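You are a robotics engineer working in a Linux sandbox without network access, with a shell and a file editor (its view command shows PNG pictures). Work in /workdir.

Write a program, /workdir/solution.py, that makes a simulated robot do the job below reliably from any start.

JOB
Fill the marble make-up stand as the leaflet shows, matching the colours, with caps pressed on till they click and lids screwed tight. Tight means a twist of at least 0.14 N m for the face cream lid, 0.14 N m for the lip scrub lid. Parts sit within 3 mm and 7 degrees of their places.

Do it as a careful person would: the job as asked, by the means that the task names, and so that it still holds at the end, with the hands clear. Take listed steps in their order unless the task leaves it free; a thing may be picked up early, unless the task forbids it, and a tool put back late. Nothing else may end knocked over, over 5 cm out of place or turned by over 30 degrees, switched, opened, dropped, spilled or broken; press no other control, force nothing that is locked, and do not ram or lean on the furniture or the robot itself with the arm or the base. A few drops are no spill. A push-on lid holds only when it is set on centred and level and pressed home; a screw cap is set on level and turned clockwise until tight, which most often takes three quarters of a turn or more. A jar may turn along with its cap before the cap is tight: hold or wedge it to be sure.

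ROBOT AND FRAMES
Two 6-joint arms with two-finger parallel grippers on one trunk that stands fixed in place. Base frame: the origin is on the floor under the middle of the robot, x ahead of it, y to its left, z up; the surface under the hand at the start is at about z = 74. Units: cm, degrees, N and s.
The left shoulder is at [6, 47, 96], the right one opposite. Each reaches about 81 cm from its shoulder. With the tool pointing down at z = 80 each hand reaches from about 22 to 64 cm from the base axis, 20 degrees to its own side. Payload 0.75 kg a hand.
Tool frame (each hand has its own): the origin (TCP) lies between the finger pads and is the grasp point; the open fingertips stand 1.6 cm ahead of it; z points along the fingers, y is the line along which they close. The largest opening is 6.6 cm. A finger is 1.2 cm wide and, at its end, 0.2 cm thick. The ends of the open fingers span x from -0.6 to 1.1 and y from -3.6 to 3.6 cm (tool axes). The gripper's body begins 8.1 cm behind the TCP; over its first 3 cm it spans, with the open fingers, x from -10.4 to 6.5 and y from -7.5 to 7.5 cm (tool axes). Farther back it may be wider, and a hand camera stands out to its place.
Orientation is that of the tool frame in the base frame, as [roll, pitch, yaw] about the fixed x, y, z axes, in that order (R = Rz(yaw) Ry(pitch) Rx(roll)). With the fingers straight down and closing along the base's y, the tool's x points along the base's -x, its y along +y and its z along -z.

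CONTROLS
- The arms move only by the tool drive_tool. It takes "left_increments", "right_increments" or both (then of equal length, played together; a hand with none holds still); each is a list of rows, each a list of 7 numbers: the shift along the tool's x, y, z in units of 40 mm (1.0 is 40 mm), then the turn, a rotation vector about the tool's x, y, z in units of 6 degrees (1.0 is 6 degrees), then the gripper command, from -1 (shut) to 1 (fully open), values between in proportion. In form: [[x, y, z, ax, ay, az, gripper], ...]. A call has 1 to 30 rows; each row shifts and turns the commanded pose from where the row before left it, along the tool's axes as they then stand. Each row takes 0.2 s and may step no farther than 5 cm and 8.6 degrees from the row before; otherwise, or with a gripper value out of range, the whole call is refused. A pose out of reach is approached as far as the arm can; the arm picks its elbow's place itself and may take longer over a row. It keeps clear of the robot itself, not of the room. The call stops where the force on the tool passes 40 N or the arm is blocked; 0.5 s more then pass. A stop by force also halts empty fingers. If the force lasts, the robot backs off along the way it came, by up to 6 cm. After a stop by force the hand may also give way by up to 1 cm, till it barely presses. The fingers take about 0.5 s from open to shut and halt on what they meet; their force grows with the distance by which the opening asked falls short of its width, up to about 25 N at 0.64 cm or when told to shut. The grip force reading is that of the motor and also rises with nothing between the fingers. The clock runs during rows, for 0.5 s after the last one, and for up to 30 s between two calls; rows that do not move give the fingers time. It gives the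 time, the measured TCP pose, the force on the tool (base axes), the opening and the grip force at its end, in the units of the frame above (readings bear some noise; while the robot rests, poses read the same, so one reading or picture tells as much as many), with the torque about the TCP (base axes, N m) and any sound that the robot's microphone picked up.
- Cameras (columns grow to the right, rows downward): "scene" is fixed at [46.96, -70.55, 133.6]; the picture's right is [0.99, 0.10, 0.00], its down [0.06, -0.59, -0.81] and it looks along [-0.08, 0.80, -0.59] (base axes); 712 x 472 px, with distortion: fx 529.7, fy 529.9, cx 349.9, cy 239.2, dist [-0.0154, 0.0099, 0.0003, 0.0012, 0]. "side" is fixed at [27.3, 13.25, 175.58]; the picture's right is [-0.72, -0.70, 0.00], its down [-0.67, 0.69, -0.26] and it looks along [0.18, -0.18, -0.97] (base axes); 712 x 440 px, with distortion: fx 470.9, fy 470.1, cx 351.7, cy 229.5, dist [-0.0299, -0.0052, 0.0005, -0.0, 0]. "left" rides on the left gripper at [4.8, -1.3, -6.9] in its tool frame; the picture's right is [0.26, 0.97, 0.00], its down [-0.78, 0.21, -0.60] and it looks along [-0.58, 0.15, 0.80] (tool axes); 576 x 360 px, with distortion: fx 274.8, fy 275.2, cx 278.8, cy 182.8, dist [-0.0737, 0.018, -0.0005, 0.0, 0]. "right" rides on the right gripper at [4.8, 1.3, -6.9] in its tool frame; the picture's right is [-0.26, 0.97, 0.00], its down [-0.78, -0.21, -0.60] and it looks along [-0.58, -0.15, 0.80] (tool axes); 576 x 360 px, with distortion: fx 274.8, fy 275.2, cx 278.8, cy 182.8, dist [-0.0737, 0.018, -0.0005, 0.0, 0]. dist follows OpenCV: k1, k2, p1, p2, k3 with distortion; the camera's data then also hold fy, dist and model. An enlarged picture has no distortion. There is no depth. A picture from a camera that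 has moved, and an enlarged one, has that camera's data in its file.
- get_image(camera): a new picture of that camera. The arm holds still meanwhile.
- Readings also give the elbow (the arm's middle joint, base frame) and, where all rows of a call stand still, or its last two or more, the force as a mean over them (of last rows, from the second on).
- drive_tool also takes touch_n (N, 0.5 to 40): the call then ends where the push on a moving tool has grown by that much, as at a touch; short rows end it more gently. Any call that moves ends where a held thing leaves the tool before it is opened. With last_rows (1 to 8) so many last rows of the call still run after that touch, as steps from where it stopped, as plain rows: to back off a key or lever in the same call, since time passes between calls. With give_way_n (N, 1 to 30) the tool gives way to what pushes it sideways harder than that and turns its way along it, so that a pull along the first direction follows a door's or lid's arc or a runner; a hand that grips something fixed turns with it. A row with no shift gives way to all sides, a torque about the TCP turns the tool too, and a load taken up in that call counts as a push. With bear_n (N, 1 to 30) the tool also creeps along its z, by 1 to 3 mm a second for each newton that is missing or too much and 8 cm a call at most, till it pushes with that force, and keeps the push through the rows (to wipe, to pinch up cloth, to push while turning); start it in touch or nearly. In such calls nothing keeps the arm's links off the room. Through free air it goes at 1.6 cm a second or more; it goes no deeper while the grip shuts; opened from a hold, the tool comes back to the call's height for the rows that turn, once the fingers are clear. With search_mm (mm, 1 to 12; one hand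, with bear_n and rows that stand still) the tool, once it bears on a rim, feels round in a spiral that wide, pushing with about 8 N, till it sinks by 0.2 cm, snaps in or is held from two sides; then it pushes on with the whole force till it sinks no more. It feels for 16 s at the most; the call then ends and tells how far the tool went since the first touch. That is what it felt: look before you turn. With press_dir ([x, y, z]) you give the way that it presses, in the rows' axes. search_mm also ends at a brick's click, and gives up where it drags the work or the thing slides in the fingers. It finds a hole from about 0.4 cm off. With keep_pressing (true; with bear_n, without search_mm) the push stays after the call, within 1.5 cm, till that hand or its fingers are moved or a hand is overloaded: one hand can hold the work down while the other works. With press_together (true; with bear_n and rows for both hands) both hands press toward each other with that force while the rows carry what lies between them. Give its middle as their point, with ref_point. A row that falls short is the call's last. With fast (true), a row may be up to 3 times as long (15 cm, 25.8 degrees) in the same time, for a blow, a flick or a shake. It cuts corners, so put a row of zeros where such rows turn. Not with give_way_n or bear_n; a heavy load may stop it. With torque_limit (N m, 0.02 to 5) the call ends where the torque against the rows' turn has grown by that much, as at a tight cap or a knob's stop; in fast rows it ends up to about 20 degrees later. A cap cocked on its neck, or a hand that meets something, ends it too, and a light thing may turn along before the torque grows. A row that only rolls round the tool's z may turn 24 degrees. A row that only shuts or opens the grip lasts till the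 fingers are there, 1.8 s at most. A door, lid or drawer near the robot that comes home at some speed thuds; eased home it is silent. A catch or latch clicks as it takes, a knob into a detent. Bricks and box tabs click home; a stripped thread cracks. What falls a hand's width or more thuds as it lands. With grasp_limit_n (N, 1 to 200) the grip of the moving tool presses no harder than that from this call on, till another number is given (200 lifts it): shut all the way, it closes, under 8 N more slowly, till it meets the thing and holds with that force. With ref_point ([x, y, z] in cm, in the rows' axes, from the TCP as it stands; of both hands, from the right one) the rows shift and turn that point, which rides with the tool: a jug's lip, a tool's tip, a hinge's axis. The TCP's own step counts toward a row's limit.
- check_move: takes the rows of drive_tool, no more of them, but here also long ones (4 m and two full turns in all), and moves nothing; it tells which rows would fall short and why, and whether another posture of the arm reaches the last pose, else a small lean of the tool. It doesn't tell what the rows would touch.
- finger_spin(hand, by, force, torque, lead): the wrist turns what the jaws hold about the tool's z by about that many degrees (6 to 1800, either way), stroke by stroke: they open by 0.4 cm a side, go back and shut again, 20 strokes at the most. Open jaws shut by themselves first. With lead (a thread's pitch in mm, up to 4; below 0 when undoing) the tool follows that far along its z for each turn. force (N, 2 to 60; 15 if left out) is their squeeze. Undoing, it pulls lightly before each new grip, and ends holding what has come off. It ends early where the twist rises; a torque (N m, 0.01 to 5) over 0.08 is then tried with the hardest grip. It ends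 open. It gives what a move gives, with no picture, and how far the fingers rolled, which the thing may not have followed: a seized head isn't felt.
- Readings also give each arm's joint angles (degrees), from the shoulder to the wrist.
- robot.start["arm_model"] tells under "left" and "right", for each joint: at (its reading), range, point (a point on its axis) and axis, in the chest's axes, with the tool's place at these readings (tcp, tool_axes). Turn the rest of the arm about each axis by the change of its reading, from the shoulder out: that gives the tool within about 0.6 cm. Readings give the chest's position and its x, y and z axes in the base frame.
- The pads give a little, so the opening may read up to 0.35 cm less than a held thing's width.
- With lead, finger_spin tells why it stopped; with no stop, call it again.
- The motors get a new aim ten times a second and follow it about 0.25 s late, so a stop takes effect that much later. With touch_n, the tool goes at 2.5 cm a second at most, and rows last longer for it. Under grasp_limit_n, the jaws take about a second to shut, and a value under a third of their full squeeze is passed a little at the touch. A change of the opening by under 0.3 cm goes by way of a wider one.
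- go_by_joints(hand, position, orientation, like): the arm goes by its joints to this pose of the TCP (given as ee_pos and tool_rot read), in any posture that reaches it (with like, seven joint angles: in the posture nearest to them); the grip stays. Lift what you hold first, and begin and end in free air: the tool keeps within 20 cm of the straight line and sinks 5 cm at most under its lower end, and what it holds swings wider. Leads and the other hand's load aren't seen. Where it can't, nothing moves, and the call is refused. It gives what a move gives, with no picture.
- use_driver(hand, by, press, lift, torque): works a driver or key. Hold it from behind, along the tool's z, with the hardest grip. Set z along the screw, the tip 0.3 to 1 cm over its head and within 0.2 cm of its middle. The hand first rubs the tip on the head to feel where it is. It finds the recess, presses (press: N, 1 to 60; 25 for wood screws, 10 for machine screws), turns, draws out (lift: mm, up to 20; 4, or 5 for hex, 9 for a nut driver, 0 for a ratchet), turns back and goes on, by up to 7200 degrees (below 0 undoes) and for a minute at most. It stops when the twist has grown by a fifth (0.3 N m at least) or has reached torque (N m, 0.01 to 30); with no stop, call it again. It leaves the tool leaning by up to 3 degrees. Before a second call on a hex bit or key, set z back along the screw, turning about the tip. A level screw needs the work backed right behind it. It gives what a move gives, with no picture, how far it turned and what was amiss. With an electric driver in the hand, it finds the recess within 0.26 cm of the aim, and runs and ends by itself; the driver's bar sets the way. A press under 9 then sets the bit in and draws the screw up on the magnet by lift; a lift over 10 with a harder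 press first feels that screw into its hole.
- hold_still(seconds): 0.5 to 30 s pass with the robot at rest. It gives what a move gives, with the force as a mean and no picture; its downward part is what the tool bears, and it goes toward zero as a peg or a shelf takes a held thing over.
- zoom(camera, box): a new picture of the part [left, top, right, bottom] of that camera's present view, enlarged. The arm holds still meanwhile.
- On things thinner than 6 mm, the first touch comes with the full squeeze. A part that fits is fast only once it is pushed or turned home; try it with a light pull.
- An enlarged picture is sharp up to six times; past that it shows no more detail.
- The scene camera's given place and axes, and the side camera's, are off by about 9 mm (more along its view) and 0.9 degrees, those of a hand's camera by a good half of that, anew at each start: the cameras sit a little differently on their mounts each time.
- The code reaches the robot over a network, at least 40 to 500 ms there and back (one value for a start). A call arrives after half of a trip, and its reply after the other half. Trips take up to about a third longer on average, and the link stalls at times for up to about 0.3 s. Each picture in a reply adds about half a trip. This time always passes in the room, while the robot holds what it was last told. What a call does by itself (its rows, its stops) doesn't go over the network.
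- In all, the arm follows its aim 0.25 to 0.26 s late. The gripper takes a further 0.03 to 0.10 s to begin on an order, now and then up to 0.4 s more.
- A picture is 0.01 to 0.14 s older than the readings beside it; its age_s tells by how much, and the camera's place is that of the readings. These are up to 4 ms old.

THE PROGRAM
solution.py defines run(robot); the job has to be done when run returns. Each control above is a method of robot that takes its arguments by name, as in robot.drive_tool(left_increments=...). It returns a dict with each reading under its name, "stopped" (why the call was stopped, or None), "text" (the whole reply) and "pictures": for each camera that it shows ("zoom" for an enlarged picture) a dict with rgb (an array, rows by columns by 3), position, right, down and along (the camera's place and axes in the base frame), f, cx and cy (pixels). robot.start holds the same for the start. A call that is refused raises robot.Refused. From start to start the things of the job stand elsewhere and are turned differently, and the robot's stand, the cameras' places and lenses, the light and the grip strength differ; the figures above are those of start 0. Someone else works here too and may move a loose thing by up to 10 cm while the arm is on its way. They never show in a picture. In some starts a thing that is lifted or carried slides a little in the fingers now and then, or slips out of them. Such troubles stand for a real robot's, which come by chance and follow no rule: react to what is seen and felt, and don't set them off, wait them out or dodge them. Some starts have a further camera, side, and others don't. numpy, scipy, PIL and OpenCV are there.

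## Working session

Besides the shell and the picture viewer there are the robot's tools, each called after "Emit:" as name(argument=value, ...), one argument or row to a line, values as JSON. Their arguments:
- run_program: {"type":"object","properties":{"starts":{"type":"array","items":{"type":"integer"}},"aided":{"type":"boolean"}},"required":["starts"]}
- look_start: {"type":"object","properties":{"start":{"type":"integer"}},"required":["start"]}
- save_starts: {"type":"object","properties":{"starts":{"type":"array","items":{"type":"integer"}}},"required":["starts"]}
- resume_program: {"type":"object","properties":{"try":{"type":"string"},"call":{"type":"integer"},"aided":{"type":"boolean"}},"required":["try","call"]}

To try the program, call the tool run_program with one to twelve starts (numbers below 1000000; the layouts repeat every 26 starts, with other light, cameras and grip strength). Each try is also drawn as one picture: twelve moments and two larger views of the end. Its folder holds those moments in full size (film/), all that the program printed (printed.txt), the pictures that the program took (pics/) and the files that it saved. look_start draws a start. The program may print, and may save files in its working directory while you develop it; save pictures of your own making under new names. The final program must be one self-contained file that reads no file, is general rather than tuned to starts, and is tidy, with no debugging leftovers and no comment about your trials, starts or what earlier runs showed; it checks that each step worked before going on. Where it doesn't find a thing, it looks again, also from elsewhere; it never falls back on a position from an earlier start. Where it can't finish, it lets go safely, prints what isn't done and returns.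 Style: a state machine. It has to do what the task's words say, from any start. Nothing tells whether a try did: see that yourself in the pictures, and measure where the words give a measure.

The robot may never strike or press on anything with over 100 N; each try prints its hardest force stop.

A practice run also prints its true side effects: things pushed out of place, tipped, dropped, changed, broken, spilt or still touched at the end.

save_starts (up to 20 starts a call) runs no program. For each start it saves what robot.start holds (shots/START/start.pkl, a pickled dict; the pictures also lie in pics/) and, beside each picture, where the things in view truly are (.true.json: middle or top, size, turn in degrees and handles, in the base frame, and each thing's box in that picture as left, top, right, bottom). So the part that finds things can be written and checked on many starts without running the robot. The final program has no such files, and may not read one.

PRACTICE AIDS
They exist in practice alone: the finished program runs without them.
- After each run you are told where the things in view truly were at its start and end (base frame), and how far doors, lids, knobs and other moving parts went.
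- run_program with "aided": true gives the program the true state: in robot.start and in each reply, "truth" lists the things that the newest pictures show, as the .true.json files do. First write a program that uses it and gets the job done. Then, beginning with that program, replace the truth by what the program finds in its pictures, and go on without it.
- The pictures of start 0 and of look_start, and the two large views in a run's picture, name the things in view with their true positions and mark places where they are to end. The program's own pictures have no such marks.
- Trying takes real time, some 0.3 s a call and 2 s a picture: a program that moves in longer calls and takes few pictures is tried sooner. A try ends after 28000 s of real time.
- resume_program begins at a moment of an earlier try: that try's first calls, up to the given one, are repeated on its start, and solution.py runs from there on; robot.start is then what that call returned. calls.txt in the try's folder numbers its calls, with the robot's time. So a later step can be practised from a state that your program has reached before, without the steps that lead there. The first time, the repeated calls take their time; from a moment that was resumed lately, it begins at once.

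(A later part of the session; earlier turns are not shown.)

Emit:
run_program(
  starts=[1],
  aided=true,
)

```text
start 1: the program ran to its end; ended at 441 s after 242 calls; force stops 0; side effects: none; picture: runs/009_start1/film.png
truly, at the start (base frame, cm): marble make-up stand middle [53.4, 6.4, 75.5], turned -96.0 degrees; red lipstick middle [50.3, 24.2, 77.2], turned -84.0 degrees; orange lipstick middle [36.5, 36.0, 77.2], turned -80.0 degrees; pink lipstick middle [46.5, 26.6, 77.2], turned -94.0 degrees; purple lipstick middle [55.5, 27.8, 77.2], turned -111.0 degrees; brown lipstick middle [36.0, 30.4, 77.2], turned -90.0 degrees; face cream pot middle [59.5, -18.3, 75.8], turned -85.0 degrees; lip scrub pot middle [61.2, 27.6, 75.8], turned -71.0 degrees; powder brush middle [65.3, -16.4, 78.1], turned -78.0 degrees; red lipstick cap middle [54.7, -22.4, 75.9], turned -97.0 degrees; orange lipstick cap middle [41.4, -15.6, 75.9], turned -62.0 degrees; pink lipstick cap middle [36.4, -17.2, 75.9], turned -85.0 degrees; purple lipstick cap middle [42.1, -22.3, 75.9], turned -70.0 degrees; brown lipstick cap middle [48.4, -15.7, 75.9], turned -84.0 degrees; face cream lid middle [61.6, 40.0, 74.7], turned -87.0 degrees; lip scrub lid middle [57.8, -30.6, 74.7], turned -89.0 degrees
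truly, at the end (base frame, cm): marble make-up stand middle [53.4, 6.4, 75.5], turned -96.0 degrees; red lipstick middle [58.5, 15.9, 78.7], turned -82.0 degrees; orange lipstick middle [36.5, 36.0, 77.2], turned -80.0 degrees; pink lipstick middle [57.4, 6.0, 78.7], turned -139.0 degrees; purple lipstick middle [55.5, 27.8, 77.2], turned -111.0 degrees; brown lipstick middle [36.0, 30.4, 77.2], turned -90.0 degrees; face cream pot middle [59.5, -18.3, 75.8], turned -85.0 degrees; lip scrub pot middle [61.2, 27.6, 75.8], turned -71.0 degrees; powder brush middle [50.2, 6.7, 79.5], turned -49.0 degrees; red lipstick cap middle [54.7, -22.4, 75.9], turned -97.0 degrees; orange lipstick cap middle [41.4, -15.6, 75.9], turned -62.0 degrees; pink lipstick cap middle [36.4, -17.2, 75.9], turned -85.0 degrees; purple lipstick cap middle [42.1, -22.3, 75.9], turned -70.0 degrees; brown lipstick cap middle [48.4, -15.7, 75.9], turned -84.0 degrees; face cream lid middle [61.6, 40.0, 74.7], turned -87.0 degrees; lip scrub lid middle [57.8, -30.6, 74.7], turned -89.0 degrees
 -5.7] true c=[65.0, -16.5, 87.8] z=[83.8, 91.9] tilt=1 yaw=-78.0 uv=[21.56 13.93] S=[53.4, 6.4],-96.0  
   hover t 395.6 op 3.13 gf 32.8 F [1.4, 2.1, 3.3] true c=[50.1, 7.4, 83.0] z=[78.9, 87.1] tilt=1 yaw=-48.0 uv=[-0.65 -3.39] S=[53.4, 6.4],-96.0  
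   held: stand [-0.22 -0.06] slip [-2.2   0.02  2.08] [-0.6  0.2  0.4] base [0. 0.] [0. 0.] 80/81 320/321 70/111 72/92 lean 0.7 d8
   h 0.8 True [0.18 0.4  0.04] lean 0.1 dt 8
   h 0.4 True [0.06 0.02 1.24] lean 0.2 dt 1
   h 0.15 False [-0.98  0.41  0.05] lean 0.7 dt 8
   h -0.1 False [-0.3  -0.79 -2.75] lean 0.1 dt 8
   h -0.4 True [-0.3  -0.79  0.25] lean 0.1 dt 0
   entered t 421.1 op 3.09 gf 32.7 F [6.6, 8.6, -4.5] true c=[50.2, 6.7, 80.8] z=[76.7, 84.9] tilt=1 yaw=-49.0 uv=[ 0.04 -3.21] S=[53.4, 6.4],-96.0  
   push [-0.31 -1.61 13.9 ] [-4.9, -7.4, 2.4]
   push [-0.06 -1.21 11.99] [1.5, 1.3, 4.0]
   push [-0.05 -1.41  8.29] [3.7, 4.5, 2.4]
   push [-0.21 -1.38  6.3 ] [-4.7, -6.3, 3.4]
   push [-0.35 -1.22  2.53] [0.1, 0.6, 3.7]
   push [0.83 0.17 0.63] [7.0, 7.6, 7.3]
   push [1.05 0.45 0.71] [-1.1, -0.7, 7.6]
   push [1.59 1.14 0.71] [-0.1, 1.1, 9.4]
   push [3.07 3.19 0.64] [-1.0, -3.4, 7.0]
   push [2.86 3.07 0.65] [-5.9, -8.2, 10.8]
   push [3.17 3.38 0.55] [-5.9, -8.9, 12.9]
   push [4.   3.89 0.53] [-7.6, -10.7, 15.0]
   pushed t 430.7 op 3.09 gf 32.8 F [-7.6, -10.7, 15.0] true c=[50.3, 6.9, 79.5] z=[75.3, 83.6] tilt=2 yaw=-49.0 uv=[-0.17 -3.14] S=[53.4, 6.4],-96.0  
   open t 433.0 op 4.78 gf 0.1 F [-9.2, -11.6, 0.0] true c=[50.2, 6.7, 79.5] z=[75.4, 83.5] tilt=0 yaw=-49.0 uv=[ 0.04 -3.21] S=[53.4, 6.4],-96.0  
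   away t 435.8 op 4.78 gf 0.1 F [-4.5, -6.2, -2.3] true c=[50.2, 6.7, 79.5] z=[75.4, 83.5] tilt=0 yaw=-49.0 uv=[ 0.04 -3.21] S=[53.4, 6.4],-96.0  
   after d9
time_s: 435.8
left_ee_pos: [40.51, 17.82, 92.39]
left_tool_rot: [177.8, 33.5, 135.6]
left_contact_force: [-1.7, 1.4, 1.2]
left_torque: [0.02, 0.03, 0.04]
left_opening: 2.98
left_grip_force: 0.0
left_joint angles: [40.2, 5.8, 0.0, 117.0, 0.2, 23.8, -3.8]
left_elbow: [12.96, 40.94, 125.4]
right_ee_pos: [48.58, 6.43, 89.64]
right_tool_rot: [-176.4, 35.9, -125.7]
right_contact_force: [-4.5, -6.2, -2.3]
right_torque: [0.11, -0.09, 0.06]
right_opening: 4.78
right_grip_force: 0.1
right_joint angles: [52.1, 50.6, 0.0, 48.4, -3.2, 45.1, 0.4]
right_elbow: [22.76, -25.35, 110.68]
right joints allow a turn about the tool's z of: [170.0, -170.0]
chest position: [0.02, -0.01, 95.99]
chest axes: [[1.0, 0.0, 0.0], [0.0, 1.0, 0.0], [0.0, 0.0, 1.0]]
```

```bash
cd /workdir && wc -l src/*.py exp/*.py && cat src/00_head.py src/10_geometry.py src/20_shapes.py
```

```text
   10 src/00_head.py
   91 src/10_geometry.py
   85 src/20_shapes.py
  267 src/30_vision.py
   53 src/40_kinematics.py
  171 src/50_arm.py
   96 src/55_stand.py
  154 src/60_scene.py
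  145 src/70_plan.py
  179 src/80_job.py
   42 exp/base.py
   36 exp/debug.py
   23 exp/e1.py
   37 exp/e2.py
   43 exp/e3.py
   29 exp/e4.py
   30 exp/e5.py
   18 exp/e5b.py
   23 exp/e6.py
   20 exp/kin.py
 1552 total
import itertools
import math
from collections import namedtuple

import cv2
import numpy as np
from numpy import radians
from numpy.linalg import norm
from scipy.optimize import least_squares
from scipy.spatial.transform import Rotation


# ------------------------------------------------------------------ geometry

UP = np.array([0.0, 0.0, 1.0])


def rot_x(a):
    c, s = np.cos(a), np.sin(a)
    return np.array([[1, 0, 0], [0, c, -s], [0, s, c]])


def rot_y(a):
    c, s = np.cos(a), np.sin(a)
    return np.array([[c, 0, s], [0, 1, 0], [-s, 0, c]])


def rot_z(a):
    c, s = np.cos(a), np.sin(a)
    return np.array([[c, -s, 0], [s, c, 0], [0, 0, 1]])


def rot_vec(v):
    return cv2.Rodrigues(np.asarray(v, float))[0]


def vec_rot(R):
    return Rotation.from_matrix(R).as_rotvec()


def frame(R=None, p=(0, 0, 0)):
    T = np.eye(4)
    if R is not None:
        T[:3, :3] = R
    T[:3, 3] = p
    return T


def twist(v):
    """The frame of a shift v[:3] and a rotation vector v[3:]."""
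    return frame(rot_vec(v[3:]), v[:3])


def untwist(T):
    return np.r_[T[:3, 3], vec_rot(T[:3, :3])]


def inverse(T):
    return frame(T[:3, :3].T, -T[:3, :3].T @ T[:3, 3])


def apply(T, points):
    return np.asarray(points, float) @ T[:3, :3].T + T[:3, 3]


def shifted(T, d):
    return frame(T[:3, :3], T[:3, 3] + d)


def turned(T, R, about):
    """The frame T after the rotation R about a point."""
    return frame(R @ T[:3, :3], about + R @ (T[:3, 3] - about))


def between(A, B, share):
    turn = vec_rot(B[:3, :3] @ A[:3, :3].T)
    return frame(rot_vec(turn * share) @ A[:3, :3], A[:3, 3] + (B[:3, 3] - A[:3, 3]) * share)


def align(a, b):
    """The smallest rotation that takes the unit vector a to b."""
    axis = np.cross(a, b)
    size = norm(axis)
    return rot_vec(axis / size * np.arctan2(size, a @ b)) if size > 1e-9 else np.eye(3)


def wrap(a, period=2 * np.pi):
    return (a + period / 2) % period - period / 2


def heading(v):
    return np.arctan2(v[1], v[0])


def lean(T):
    """Degrees between the frame's z and the vertical."""
    return np.degrees(np.arccos(np.clip(T[2, 2], -1, 1)))


def standing(x, y, z, yaw=0.0):
    return frame(rot_z(yaw), (x, y, z))


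# -------------------------------------------------------------------- shapes
# A shape is a list of convex pieces, each a cloud of points in the frame of
# the thing: origin in the middle of its foot, z up. Lengths are in cm.

Piece = namedtuple("Piece", "colour points flat edges_above")
ALL_EDGES, NO_EDGES = -math.inf, math.inf

TABLE_Z = 74.0
STAND_HALF = (13.5, 7.5)
STAND_HEIGHT = 3.0
STICK_COLOURS = ("red", "orange", "pink", "purple", "brown")
POT_COLOURS = ("teal", "yellow")


def lathe(colour, profile, edges_above=ALL_EDGES, flat=False, sides=48):
    a = np.linspace(0, 2 * np.pi, sides, endpoint=False)
    rings = [np.c_[r * np.cos(a), r * np.sin(a), np.full(sides, z)] for r, z in profile]
    return Piece(colour, np.vstack(rings), flat, edges_above)


def rounded_box(colour, half, height, radius):
    points = []
    for k in range(4):
        corner = rot_z(k * np.pi / 2)
        for a in np.linspace(0, np.pi / 2, 5):
            for b in np.linspace(0, np.pi / 2, 4):
                x, y = half - radius + radius * np.cos(b) * np.array([np.cos(a), np.sin(a)])
                rise = radius * (1 - np.sin(b))
                points += [corner @ [x, y, rise], corner @ [x, y, height - rise]]
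    return Piece(colour, np.array(points), False, ALL_EDGES)


def label(colour, u, v, width, depth):
    corners = [(u + i * width / 2, v + j * depth / 2, STAND_HEIGHT) for i in (-1, 1) for j in (-1, 1)]
    return Piece(colour, np.array(corners), True, ALL_EDGES)


def shape_of(kind, colour):
    glossy = "glossy " + colour
    if kind == "lipstick":
        return [lathe(glossy, [(0.94, 0), (1, 0.06), (1, 3.1), (0.9, 3.2)]),
                lathe("gold", [(0.74, 3.2), (0.74, 5.2)], NO_EDGES),
                lathe(colour, [(0.58, 5.3), (0.58, 5.55), (0.45, 6.07), (0.15, 6.28)])]
    if kind == "cap":
        return [lathe(glossy, [(1, 0), (1, 3.7), (0.9, 3.8)])]
    if kind == "pot":
        return [rounded_box(colour, 2.1, 2.9, 0.3),
                lathe(colour, [(1.48, 2.9), (1.48, 3.55), (1.35, 3.7)]),
                lathe("grey", [(1.29, 3.71)], flat=True)]
    if kind == "lid":
        return [lathe(colour, [(1.95, 0), (1.95, 1.38), (1.86, 1.48)])]
    return [lathe("black", [(0.98, 0), (1.08, 0.1), (1.08, 3.7)]),
            lathe("gold", [(1.15, 3.7), (1.15, 4.9)], NO_EDGES),
            lathe("brown", [(1.05, 4.9), (1.5, 6.2), (1.65, 7.1), (1.42, 7.8), (0.3, 8.1)])]


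# The stand's places from left to right, seen from the robot: the lipsticks'
# holes and the pots' pockets, each with a coloured label in front of it.
Place = namedtuple("Place", "kind spot label_spot label_size colours")
PLACES = [Place("lipstick", (u, 4.0), (u, 1.6), (2.6, 1.3), STICK_COLOURS) for u in (-10, -5, 0, 5, 10)]
PLACES += [Place("pot", (u, -3.2), (u, -6.4), (4.0, 1.0), POT_COLOURS) for u in (-7.5, 7.5)]
BRUSH_SPOT = (0.0, -3.2)


def stand_shape(colours):
    corners = [(i * STAND_HALF[0], j * STAND_HALF[1], z) for i in (-1, 1) for j in (-1, 1) for z in (0, STAND_HEIGHT)]
    labels = [label(c, *place.label_spot, *place.label_size) for c, place in zip(colours, PLACES)]
    return labels + [Piece("grey", np.array(corners), False, STAND_HEIGHT - 0.01)]


# A finger's sections: z, the span of x, and the span of y beyond half the opening.
FINGER = [(1.46, -0.105, 0.88, 0.0, 0.17), (-3.0, -1.72, 1.77, 0.45, 2.15), (-6.0, -3.0, 3.0, 0.7, 3.4),
          (-8.1, -3.0, 3.0, 0.7, 3.4)]


def finger_shape(opening):
    pieces = []
    for side in (1, -1):
        rings = [[(x, side * (opening / 2 + y), z) for x in (x0, x1) for y in (y0, y1)]
                 for z, x0, x1, y0, y1 in FINGER]
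        pieces.append(Piece("black", np.array(rings[0] + rings[1]), False, -2.7))
        pieces.append(Piece("black", np.array(rings[1] + rings[2]), False, NO_EDGES))
    return pieces
```

```bash
cd /workdir && cat src/30_vision.py src/40_kinematics.py
```

```text
# -------------------------------------------------------------------- vision

# Each colour is a streak in the plane (log r/g, log b/g) of a picture balanced
# on the table: its two ends, its width and its range of brightness.
COLOURS = {
    "table": ((-0.10, 0.07), (-0.19, 0.15), 0.06, 42, 200),
    "grey": ((0.00, 0.00), (0.14, -0.11), 0.055, 78, 400),
    "dim": ((0.01, 0.01), (0.14, -0.07), 0.055, 42, 72),
    "black": ((-0.15, 0.12), (0.08, -0.05), 0.07, 1, 40),
    "teal": ((-0.50, 0.00), (-1.80, -0.07), 0.10, 22, 220),
    "purple": ((0.15, 0.42), (0.70, 0.92), 0.11, 22, 170),
    "pink": ((0.36, 0.12), (0.62, 0.18), 0.08, 62, 400),
    "red": ((0.90, 0.06), (2.00, 0.22), 0.13, 35, 250),
    "orange": ((0.63, -0.45), (0.80, -1.10), 0.09, 58, 400),
    "brown": ((0.23, -0.09), (0.46, -0.36), 0.07, 22, 100),
    "yellow": ((0.10, -0.42), (0.24, -1.90), 0.10, 35, 400),
}
# Shiny surfaces mirror their surroundings and so shade into other colours.
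BLENDS = {
    "glossy red": {"red": 1, "pink": 0.75, "yellow": -1},
    "glossy orange": {"orange": 1, "brown": 0.7, "yellow": -1},
    "glossy pink": {"pink": 1, "yellow": -1},
    "glossy purple": {"purple": 1, "yellow": -1},
    "glossy brown": {"brown": 1, "dim": 0.7, "black": 0.5, "yellow": -1},
    "gold": {"yellow": 1, "brown": 0.8, "orange": 0.4, "dim": 0.3},
}
TABLE_RGB = np.array([80.0, 92.0, 104.0])


def table_gain(rgb, former):
    """The gain that gives the blue table its usual colour."""
    gain = former
    for _ in range(2):
        x = rgb[::3, ::3].reshape(-1, 3) * gain
        r, g, b = x.T
        blue = (b > 1.13 * r) & (g > 1.04 * r) & (b > 1.04 * g) & (b > 55) & (g < 1.5 * r)
        if blue.mean() < 0.06:
            break
        gain = gain * TABLE_RGB / np.median(x[blue], axis=0)
    return gain


def colour_maps(rgb):
    logs = np.log(rgb + 8)
    a, b = logs[..., 0] - logs[..., 1], logs[..., 2] - logs[..., 1]
    value = logs.max(axis=2)
    odds = {}
    for name, ((a0, b0), (a1, b1), width, low, high) in COLOURS.items():
        da, db = a1 - a0, b1 - b0
        t = np.clip(((a - a0) * da + (b - b0) * db) / (da * da + db * db), 0, 1)
        far = ((a - a0 - t * da) ** 2 + (b - b0 - t * db) ** 2) / width ** 2
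        far += ((value - np.clip(value, math.log(low + 8), math.log(high + 8))) / 0.1) ** 2
        odds[name] = (1 + far / 6) ** -4
    total = sum(odds.values())
    maps = {name: x / total for name, x in odds.items()}
    for name, blend in BLENDS.items():
        maps[name] = sum(share * maps[colour] for colour, share in blend.items())
    return maps


def sample(image, uv):
    uv = np.asarray(uv, np.float32)
    grid = uv.reshape(-1, uv.shape[-2], 2)
    out = cv2.remap(image, grid, None, cv2.INTER_LINEAR, borderMode=cv2.BORDER_REPLICATE)
    return out.reshape(uv.shape[:-1] + image.shape[2:])


def camera_frame(picture):
    u, _, v = np.linalg.svd(np.c_[picture["right"], picture["down"], picture["along"]])
    return frame(u @ v, picture["position"])


Contour = namedtuple("Contour", "points found normals offered")


class View:
    """A picture without distortion. Poses given to it are in camera axes."""

    def __init__(self, picture, gain):
        rgb = np.asarray(picture["rgb"], np.float32)
        self.gain = table_gain(rgb, gain)
        self.rgb = rgb * self.gain.astype(np.float32)
        self.f = picture["f"]
        self.centre = np.array([picture["cx"], picture["cy"]])
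        self.size = np.array(rgb.shape[1::-1])
        self.maps = colour_maps(cv2.GaussianBlur(self.rgb, (0, 0), 0.6))
        self.clear = np.ones(rgb.shape[:2], np.float32)
        self.pose = self.tool = self.q = self.opening = None

    def project(self, points):
        return points[..., :2] / np.maximum(points[..., 2:], 0.3) * self.f + self.centre

    def rays(self, uv):
        uv = np.atleast_2d(uv)
        return np.c_[(uv - self.centre) / self.f, np.ones(len(uv))]

    def on_level(self, uv, z):
        """Where the rays through pixels meet a level plane, and the area of a pixel there."""
        rays = self.rays(uv) @ self.pose[:3, :3].T
        fall = np.maximum(-rays[:, 2], 1e-3)
        depth = (self.pose[2, 3] - z) / fall
        return self.pose[:3, 3] + rays * depth[:, None], (depth / self.f) ** 2 / fall

    def blobs(self, colour, least=8):
        """The middles and the sizes of the patches of a colour."""
        mask = (self.maps[colour] > 0.6) & (self.clear > 0.5)
        _, _, stats, middles = cv2.connectedComponentsWithStats(mask.astype(np.uint8), connectivity=4)
        keep = np.flatnonzero(stats[1:, cv2.CC_STAT_AREA] >= least) + 1
        return middles[keep], stats[keep, cv2.CC_STAT_AREA]

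    def inside(self, uv, margin=0):
        return np.all((uv >= margin) & (uv <= self.size - 1 - margin), axis=-1)

    def outline(self, points):
        uv = self.project(points)
        return uv, cv2.convexHull(uv.astype(np.float32), returnPoints=False)[:, 0]

    def cover(self, shape, T, grow=0):
        """The pixels that a shape takes up."""
        mask = np.zeros(self.clear.shape, np.uint8)
        for piece in shape:
            points = apply(T, piece.points)
            points = points[points[:, 2] > 0.5]
            if len(points) > 2:
                uv, hull = self.outline(points)
                cv2.fillConvexPoly(mask, np.round(uv[hull] * 8).astype(np.int32), 1, shift=3)
        if grow:
            mask = cv2.dilate(mask, np.ones((2 * grow + 1,) * 2, np.uint8))
        return mask

    def likeness(self, shape, T, clear):
        """How well the picture shows a shape (0 to 1), and how many of its pixels can be seen."""
        clouds = [apply(T, piece.points) for piece in shape]
        if min(cloud[:, 2].min() for cloud in clouds) < 1:
            return 0.0, 0
        uv = self.project(np.vstack(clouds))
        band = int(max(2, 0.3 * self.f / T[2, 3]))
        low, high = np.floor(uv.min(axis=0)).astype(int) - 2 * band, np.ceil(uv.max(axis=0)).astype(int) + 2 * band
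        if np.any(high < 0) or np.any(low >= self.size) or np.any(high - low > 3 * self.size):
            return 0.0, 0
        paint = np.zeros((high - low)[::-1], np.uint8)
        for k in sorted(range(len(shape)), key=lambda k: -norm(clouds[k].mean(axis=0)) + shape[k].flat):
            points, hull = self.outline(clouds[k])
            cv2.fillConvexPoly(paint, np.round((points[hull] - low) * 8).astype(np.int32), k + 1, shift=3)
        whole = np.count_nonzero(paint)
        around = cv2.dilate(paint, np.ones((2 * band + 1,) * 2, np.uint8)) > 0
        (x0, y0), (x1, y1) = np.maximum(low, 0), np.minimum(high, self.size)
        here = np.s_[y0:y1, x0:x1]
        own = np.s_[y0 - low[1]:y1 - low[1], x0 - low[0]:x1 - low[0]]
        free = clear[here] > 0.5
        paint, around = paint[own] * free, around[own] & free & (paint[own] == 0)
        counts = np.array([np.count_nonzero(paint == k + 1) for k in range(len(shape))])
        if counts.sum() < max(12, 0.4 * whole):
            return 0.0, 0
        fills = [self.maps[p.colour][here][paint == k + 1].sum() / max(1, counts[k]) for k, p in enumerate(shape)]
        colours = {p.colour.split()[-1] for p in shape} - {"gold", "grey", "black"}
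        spill = sum(self.maps[colour][here][around].sum() for colour in colours)
        fill = np.average(fills, weights=np.sqrt(counts))
        return float(fill * counts.sum() / (counts.sum() + 1.5 * spill)), int(counts.sum())

    def rim(self, shape, T, spacing):
        """For each piece: points of its outline, their pixels and outward normals."""
        outlines = [self.outline(apply(T, piece.points)) for piece in shape]
        for k, (piece, (uv, hull)) in enumerate(zip(shape, outlines)):
            if piece.edges_above == NO_EDGES or apply(T, piece.points)[:, 2].min() < 1:
                continue
            after = np.roll(hull, -1)
            sides = uv[after] - uv[hull]
            lengths = norm(sides, axis=1) + 1e-9
            ends = np.cumsum(lengths)
            at = np.linspace(0, ends[-1], int(np.clip(ends[-1] / spacing, 8, 160)), endpoint=False)
            i = np.searchsorted(ends, at, side="right")
            t = 1 - (ends[i] - at) / lengths[i]
            points = piece.points[hull[i]] * (1 - t[:, None]) + piece.points[after[i]] * t[:, None]
            pixels = self.project(apply(T, points))
            normals = np.c_[sides[i, 1], -sides[i, 0]] / lengths[i, None]
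            normals *= np.sign(np.sum(normals * (pixels - uv[hull].mean(axis=0)), axis=1))[:, None]
            keep = self.inside(pixels, 4) & (points[:, 2] > piece.edges_above)
            if len(hull) <= 4:
                keep &= np.minimum(t, 1 - t) * lengths[i] > 1.5
            for j, (other, (uv2, hull2)) in enumerate(zip(shape, outlines)):
                if j != k and not piece.flat and not other.flat:
                    keep &= depth_in(uv2[hull2], pixels + 2 * normals) < -0.5
            if keep.any():
                yield piece, points[keep], pixels[keep], normals[keep]

    def contour(self, shape, T, reach, clear=None, spacing=3.0):
        """Finds the outline of a shape within reach pixels of where T puts it."""
        clear = self.clear if clear is None else clear
        steps = np.arange(-reach - 3, reach + 4)
        kernel = np.zeros((len(steps), 2 * reach + 1), np.float32)
        for k in range(2 * reach + 1):
            kernel[k:k + 3, k], kernel[k + 4:k + 7, k] = 1 / 3, -1 / 3
        fine = np.linspace(-2.5, 2.5, 11)
        out, offered = [(np.zeros((0, 3)), np.zeros((0, 2)), np.zeros((0, 2)))], 0
        for piece, points, pixels, normals in self.rim(shape, T, spacing):
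            def line(start, s):
                return start[:, None] + s[None, :, None] * normals[:, None]
            drop = sample(self.maps[piece.colour], line(pixels, steps)) @ kernel
            best = np.argmax(drop * (1 - 0.3 * (steps[3:-3] / (reach + 1)) ** 2), axis=1)
            good = drop[np.arange(len(best)), best] > 0.4
            found = pixels + (best - reach)[:, None] * normals
            for _ in range(2):
                colours = sample(self.rgb, line(found, fine))
                jump = colours[:, 0] - colours[:, -1]
                contrast = np.sum(jump ** 2, axis=1) + 1e-6
                share = np.einsum("nsc,nc->ns", colours - colours[:, -1:], jump) / contrast[:, None]
                found = found + ((np.clip(share, 0, 1).sum(axis=1) - 0.5) * 0.5 - 2.5)[:, None] * normals
            free = sample(clear, line(pixels, fine)).min(axis=1) > 0.5
            good &= free & (contrast > 150) & self.inside(found, 3)
            good &= sample(clear, line(found, fine)).min(axis=1) > 0.5
            offered += free.sum()
            out.append((points[good], found[good], normals[good]))
        return Contour(*(np.vstack(x) for x in zip(*out)), offered)

    def misfit(self, contour, T):
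        return np.sum((self.project(apply(T, contour.points)) - contour.found) * contour.normals, axis=1)


def depth_in(polygon, uv):
    """How far the points lie inside a convex polygon; negative outside."""
    sides = np.roll(polygon, -1, axis=0) - polygon
    lengths = norm(sides, axis=1)
    polygon, sides = polygon[lengths > 1e-6], sides[lengths > 1e-6] / lengths[lengths > 1e-6, None]
    if len(polygon) < 3:
        return np.full(len(uv), -np.inf)
    inward = np.c_[-sides[:, 1], sides[:, 0]]
    inward *= np.sign(np.sum(inward * (polygon.mean(axis=0) - polygon), axis=1))[:, None]
    return (uv @ inward.T - np.sum(polygon * inward, axis=1)).min(axis=1)


Fit = namedtuple("Fit", "x cov count share")
EDGE_NOISE = 0.5


def fit_contours(items, spread, reaches, mean=None, start=None):
    """Fits parameters to the outlines of shapes; spread is their sigma or covariance beforehand.

    An item is (view, shape, pose in the camera as a function of the parameters, clear mask).
    The fit tells how many outline points agree, and their share of those in view."""
    spread = np.asarray(spread, float)
    prior = np.linalg.inv(spread) if spread.ndim == 2 else np.diag(spread ** -2)
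    mean = np.zeros(len(prior)) if mean is None else mean
    x = mean if start is None else start
    for reach in reaches:
        contours = [view.contour(shape, pose(x), reach, clear) for view, shape, pose, clear in items]

        def misfit(y):
            return np.concatenate([it[0].misfit(c, it[2](y)) for it, c in zip(items, contours)])
        scale = max(0.4, reach / 4)
        for _ in range(3):
            r = misfit(x)
            J = np.array([(misfit(x + 1e-4 * e) - r) / 1e-4 for e in np.eye(len(x))]).T
            weight = 1 / (1 + (r / scale) ** 2) / max(EDGE_NOISE, scale) ** 2
            info = J.T @ (J * weight[:, None]) + prior
            x = x - np.linalg.solve(info, J.T @ (weight * r) + prior @ (x - mean))
    count = int(np.sum(np.abs(misfit(x)) < max(1.0, reaches[-1] / 2)))
    return Fit(x, np.linalg.inv(info), count, count / max(1, sum(c.offered for c in contours)))


def squeezed(T, share):
    """A round thing's pose in the camera, made slimmer: its glossy flanks mirror what lies behind."""
    across = np.cross(T[:3, 2], T[:3, 3])
    across /= norm(across) + 1e-9
    return frame(T[:3, :3] - share * np.outer(across, across @ T[:3, :3]), T[:3, 3])


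# ---------------------------------------------------------------- kinematics
# Joints: base yaw, shoulder, elbow, forearm roll, wrist pitch, wrist roll.

UPPER_ARM, FOREARM, HAND = math.hypot(30, 5.955), 30.0, 19.97
ELBOW_SET = math.atan2(5.955, 30)
JOINT_LOW = radians([-150, -90, 24, -150, 12, -165])
JOINT_HIGH = radians([150, 67, 165, 150, 120, 165])


def forward(shoulder, q):
    turret = rot_z(q[0])
    forearm = turret @ rot_y(q[1] + q[2])
    wrist = shoulder + turret @ rot_y(q[1] + ELBOW_SET)[:, 2] * UPPER_ARM + forearm[:, 2] * FOREARM
    R = forearm @ rot_z(q[3]) @ rot_y(q[4]) @ rot_z(q[5])
    return frame(R, wrist + HAND * R[:, 2])


def backward(shoulder, T):
    """Joint angles for a tool pose; out of reach, the arm comes out straight."""
    w = T[:3, 3] - HAND * T[:3, 2] - shoulder
    span = norm(w)
    bend = math.acos(min(1.0, (span ** 2 - UPPER_ARM ** 2 - FOREARM ** 2) / (2 * UPPER_ARM * FOREARM)))
    upper = math.acos(w[2] / span) - math.atan2(FOREARM * math.sin(bend), UPPER_ARM + FOREARM * math.cos(bend))
    yaw = heading(w)
    M = (rot_z(yaw) @ rot_y(upper + bend)).T @ T[:3, :3]
    return np.array([yaw, upper - ELBOW_SET, bend + ELBOW_SET, math.atan2(M[1, 2], M[0, 2]),
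                     math.acos(np.clip(M[2, 2], -1, 1)), math.atan2(M[2, 1], -M[2, 0])])


def gravity_load(q):
    """The weight's torque on each joint, as a share of the largest."""
    upper, fore = math.sin(q[1] + ELBOW_SET), math.sin(q[1] + q[2])
    wrist = rot_y(q[1] + q[2]) @ rot_z(q[3])
    hand = wrist @ rot_y(q[4])[:, 2]
    return np.array([0, 0.82 * upper + 0.45 * fore + 0.09 * hand[0], 0.9 * fore + 0.18 * hand[0],
                     -fore * hand[1], wrist[1, 1] * hand[0] - wrist[0, 1] * hand[1], 0])


def joint_margin(q):
    """Degrees to the nearest end of the joints' working ranges."""
    return math.degrees(min((q - JOINT_LOW).min(), (JOINT_HIGH - q).min()))


def tool_axes(azimuth, tilt):
    """Fingers that point down, tilted towards an azimuth, and close level."""
    return rot_z(azimuth) @ rot_y(-tilt) @ np.diag([-1.0, 1.0, -1.0])


def read_pose(reply, side):
    R = Rotation.from_euler("xyz", reply[side + "_tool_rot"], degrees=True).as_matrix()
    return frame(R, reply[side + "_ee_pos"])
```

```bash
cd /workdir && cat src/50_arm.py src/55_stand.py
```

```text
# ---------------------------------------------------------------------- arms

# What the readings may be off by: the joints' zeros, their sag under the arm's
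# weight, the shoulder's place and the hand camera's seat.
ERROR_SIGMA = np.r_[[0.03] * 6, [0.007] * 4, [0.1] * 3, 0.5, 0.5, 1.0, [0.01] * 3]
# How far the command must lead a joint before friction lets it follow.
PLAY = radians([0.22, 0.65, 0.08, 0, 0, 0])
WIDEST = 6.6
WHOLE_PICTURE = (0, 0, 576, 360)
SIGHT = rot_y(radians(-16)) @ UP


class Arm:
    """An arm: its readings, where its hand truly is, and how to move it."""

    def __init__(self, robot, side):
        self.robot, self.side = robot, side
        self.sign = 1 if side == "left" else -1
        self.shoulder = np.add(robot.start["chest position"], robot.start["arm_model"][side]["point"][1])
        picture = robot.start["pictures"][side]
        self.seat = inverse(read_pose(robot.start, side)) @ camera_frame(picture)
        self.focal, self.principal = 0.97 * picture["f"], np.array([picture["cx"], picture["cy"]])
        self.errors = np.zeros(len(ERROR_SIGMA))
        self.base = np.eye(4)
        self.gain = np.ones(3)
        self.lag = np.zeros(6)
        self.grip = WIDEST
        self.sounds = ""
        self.read(robot.start)

    def read(self, reply):
        self.reply = reply
        self.q = backward(self.shoulder, read_pose(reply, self.side))
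        self.opening = reply[self.side + "_opening"]

    def pose_at(self, q, errors=None):
        e = self.errors if errors is None else errors
        return self.base @ forward(self.shoulder + e[10:13], q + e[:6] + np.r_[0, e[6:10], 0] * gravity_load(q))

    def mount(self, errors=None):
        return self.seat @ twist((self.errors if errors is None else errors)[13:19])

    def joints_for(self, T):
        e = self.errors
        q = backward(self.shoulder + e[10:13], inverse(self.base) @ T) - e[:6]
        return q - np.r_[0, e[6:10], 0] * gravity_load(q)

    def margin(self, T):
        return joint_margin(self.joints_for(T))

    @property
    def pose(self):
        return self.pose_at(self.q)

    def bearing(self, point):
        return heading(point - self.shoulder)

    def gaze(self, target, swing, tilt, distance, roll=0.0):
        """The tool pose that shows a point clear of the fingers. Angles in degrees."""
        azimuth = self.bearing(target) + self.sign * radians(swing)
        R = tool_axes(azimuth, radians(tilt)) @ rot_z(self.sign * radians(roll))
        return frame(R, target - R @ (SIGHT * distance + self.seat[:3, 3]))

    def reachable_gaze(self, target, swing, tilt, distance, roll=0.0, lowest=TABLE_Z + 14):
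        """The gaze nearest to the one asked for that the arm can take up, high enough over the table."""
        changes = itertools.product((0, 5, 10, 15, 20, 30, 40), (0, 3, 6, 10, 15), (1, 0.6, 0.3))
        for more_tilt, farther, share in sorted(changes, key=lambda c: c[0] + 2 * c[1] - 30 * c[2]):
            T = self.gaze(target, swing * share, min(tilt + more_tilt, 55), distance + farther, roll)
            if self.margin(T) > 2 and T[2, 3] > lowest:
                return T
        return None

    def box_around(self, point, radius):
        """The part of the picture that shows so many cm around a point."""
        local = apply(inverse(self.pose @ self.mount()), point)
        size = np.array(WHOLE_PICTURE[2:]) / 2
        half = size * np.clip(self.focal * radius / local[2] / size[1], 0.2, 1)
        middle = np.clip(self.principal + self.focal * local[:2] / local[2], half, 2 * size - half)
        return (*(middle - half), *(middle + half))

    def look(self, box=WHOLE_PICTURE):
        picture = self.robot.zoom(camera=self.side, box=[float(b) for b in box])["pictures"]["zoom"]
        view = View(picture, self.gain)
        self.gain = view.gain
        view.q = backward(self.shoulder, camera_frame(picture) @ inverse(self.seat))
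        view.opening = self.opening
        self.register(view)
        return view

    def register(self, view):
        """Gives a view of this hand's camera its place, and masks the fingers out."""
        view.tool = self.pose_at(view.q)
        view.pose = view.tool @ self.mount()
        fingers = view.cover(finger_shape(view.opening), inverse(self.mount()), grow=int(view.f / 90))
        view.clear = 1 - fingers.astype(np.float32)

    def drive(self, path, still=0, **options):
        """Leads the arm through joint readings; tells why it stopped, if it did."""
        before, lag = self.q, self.lag
        T = forward(self.shoulder, before + lag)
        grip = float(np.clip(2 * self.grip / WIDEST - 1, -1, 1))
        rows = []
        for q in path:
            lag = np.where(np.abs(q - before) > 1e-4, np.sign(q - before) * PLAY, lag)
            before, aim = q, forward(self.shoulder, q + lag)
            step = untwist(inverse(T) @ aim)
            rows.append([*map(float, step[:3] / 4), *map(float, np.degrees(step[3:]) / 6), grip])
            T = aim
        rows += [[0.0] * 6 + [grip]] * still
        for i in range(0, len(rows), 30):
            self.read(self.robot.drive_tool(**{self.side + "_increments": rows[i:i + 30]}, **options))
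            self.sounds += str(self.reply.get("sound", ""))
            if self.reply["stopped"]:
                break
        self.lag = np.clip(before + lag - self.q, -PLAY, PLAY)
        return self.reply["stopped"]

    def travel(self, T):
        """Moves by the joints, on a way that doesn't sag below its ends."""
        start, goal = self.pose, self.joints_for(T)
        turn = np.degrees(np.abs(goal - self.q).max())
        count = int(max(norm(T[:3, 3] - start[:3, 3]) / 2.2, turn / 2.6)) + 2
        path = []
        for share in (1 - np.cos(np.linspace(0, np.pi, count + 1)[1:])) / 2:
            P = self.pose_at(self.q + share * (goal - self.q))
            P[2, 3] = max(P[2, 3], start[2, 3] + share * (T[2, 3] - start[2, 3]))
            path.append(self.joints_for(P))
        return self.drive(path)

    def slide(self, T, step=1.0, **options):
        """Moves in a straight line."""
        start = self.pose
        move = untwist(inverse(start) @ T)
        count = int(max(norm(move[:3]) / step, np.degrees(norm(move[3:])) / 4)) + 1
        path = [self.joints_for(between(start, T, (i + 1) / count)) for i in range(count)]
        return self.drive(path, **options)

    def nudge(self, T, point):
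        """One step that brings a point of the hand to its place in the pose T.

        The shoulder has much play, so it isn't turned back for a trifle."""
        def miss(q):
            P = self.pose_at(q)
            return np.r_[(apply(P, point) - apply(T, point)) / [0.02, 0.02, 0.05],
                         vec_rot(P[:3, :3] @ T[:3, :3].T) / radians(0.5)]
        r = miss(self.q)
        J = np.array([(miss(self.q + 1e-4 * e) - r) / 1e-4 for e in np.eye(6)]).T
        step = np.linalg.lstsq(J, -r, rcond=None)[0]
        if step[1] * self.lag[1] < 0 and abs(step[1]) < radians(0.6):
            step = np.insert(np.linalg.lstsq(np.delete(J, 1, axis=1), -r, rcond=None)[0], 1, 0)
        count = int(np.degrees(np.abs(step).max()) / 2) + 2
        return self.drive([self.q + step * (i + 1) / count for i in range(count)])

    def offset(self, T, point):
        return apply(self.pose, point) - apply(T, point)

    def settle(self, T, point, across=0.06, upright=0.12, tries=12):
        """Nudges until a point of the hand is at its place in the pose T."""
        for _ in range(tries):
            d = self.offset(T, point)
            if norm(d[:2]) < across and abs(d[2]) < upright:
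                return True
            if self.nudge(T, point):
                break
        return False

    def open_to(self, width, **options):
        self.grip = width
        self.drive([], still=4, **options)


# ----------------------------------------------------------------- the stand

# Ways to look at the stand for measuring an arm: swing, tilt, distance, roll,
# and how far to the arm's own side of the stand's middle it aims.
MEASURING_VIEWS = [(20, 15, 22, -30, 0), (0, 15, 20, 30, 5), (-20, 30, 35, 0, 5), (-40, 45, 30, -30, 5),
                   (-20, 45, 27, 30, -5), (20, 45, 27, 0, -5), (40, 45, 27, 30, 5), (60, 15, 20, -30, 5),
                   (60, 15, 30, 30, 0), (20, 30, 22, 0, 0)]


def match_labels(view, allowed):
    """Picks the stand's labels out of the coloured patches: {place: (colour, pixel)} and the stand's pose."""
    colours, pixels, spots = [], [], []
    for colour in STICK_COLOURS + POT_COLOURS:
        middles, sizes = view.blobs(colour)
        points, areas = view.on_level(middles, TABLE_Z + STAND_HEIGHT)
        for middle, point, area in zip(middles, points, sizes * areas):
            if 1.2 < area < 7:
                colours.append(colour)
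                pixels.append(middle)
                spots.append(complex(*point[:2]))
    spots = np.array(spots)
    model = np.array([complex(*place.label_spot) for place in PLACES])
    barred = np.array([[0 if c in choice else 99 for c in colours] for choice in allowed])
    best = (0, {}, None)
    for i, j in itertools.combinations(range(len(PLACES)), 2):
        for a, b in itertools.product(np.flatnonzero(barred[i] == 0), np.flatnonzero(barred[j] == 0)):
            factor = (spots[b] - spots[a]) / (model[j] - model[i])
            if not 0.8 < abs(factor) < 1.25:
                continue
            origin = spots[a] - factor * model[i]
            gaps = np.abs((origin + factor * model)[:, None] - spots) + barred
            found = {k: (colours[n], pixels[n]) for k, n in enumerate(gaps.argmin(axis=1)) if gaps[k, n] < 1.3}
            score = len({c for c, _ in found.values()}) - np.minimum(gaps.min(axis=1), 1.3).mean() / 2
            if score > best[0]:
                best = (score, found, standing(origin.real, origin.imag, TABLE_Z, np.angle(factor)))
    return best[1:]


class Gauge:
    """Finds an arm's errors from what its camera sees of its fingers and of the stand."""

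    SIGMA = np.r_[ERROR_SIGMA, 3.0, 3.0, 0.2]

    def __init__(self, arm):
        self.arm = arm
        self.x, self.cov = np.zeros(len(self.SIGMA)), np.diag(self.SIGMA ** 2)
        self.items, self.views = [], []
        self.guess = self.shape = None

    def stand(self, x):
        return self.guess @ standing(x[-3], x[-2], 0, x[-1])

    def seen_from(self, view):
        return lambda x: inverse(self.arm.pose_at(view.q, x) @ self.arm.mount(x)) @ self.stand(x)

    def adopt(self, fit, items):
        self.x, self.cov = fit.x, 4 * fit.cov
        self.items += items
        self.arm.errors = fit.x[:len(ERROR_SIGMA)]

    def add_fingers(self, views):
        items = [(v, finger_shape(v.opening), lambda x: inverse(self.arm.mount(x)), np.ones_like(v.clear))
                 for v in views]
        fit = fit_contours(items, self.SIGMA, (32, 20, 12, 6, 3, 2))
        if fit.share < 0.5:
            return False
        self.adopt(fit, items)
        self.cov = np.diag(self.SIGMA ** 2)
        self.cov[13:19, 13:19] = 4 * fit.cov[13:19, 13:19]
        return True

    def add_first(self, view, found, guess, colours):
        self.guess, self.shape = guess, stand_shape(colours)
        points = np.array([(*PLACES[k].label_spot, STAND_HEIGHT) for k in found])
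        pixels = np.array([pixel for _, pixel in found.values()])
        pose, firm = self.seen_from(view), np.linalg.cholesky(np.linalg.inv(self.cov)).T

        def miss(x):
            return np.r_[(view.project(apply(pose(x), points)) - pixels).ravel(), firm @ (x - self.x)]
        return self.add(view, (5, 3, 2), least_squares(miss, self.x, loss="soft_l1").x)

    def add(self, view, reaches=(16, 9, 5, 3, 2), start=None):
        item = (view, self.shape, self.seen_from(view), view.clear)
        fit = fit_contours([item], self.cov, reaches, self.x, start)
        if fit.count < 40 or fit.share < 0.5:
            return False
        self.adopt(fit, [item])
        self.views.append(view)
        if len(self.views) in (3, 6):
            self.refit()
        return True

    def refit(self):
        self.adopt(fit_contours(self.items, self.SIGMA, (3, 2), start=self.x), [])
```

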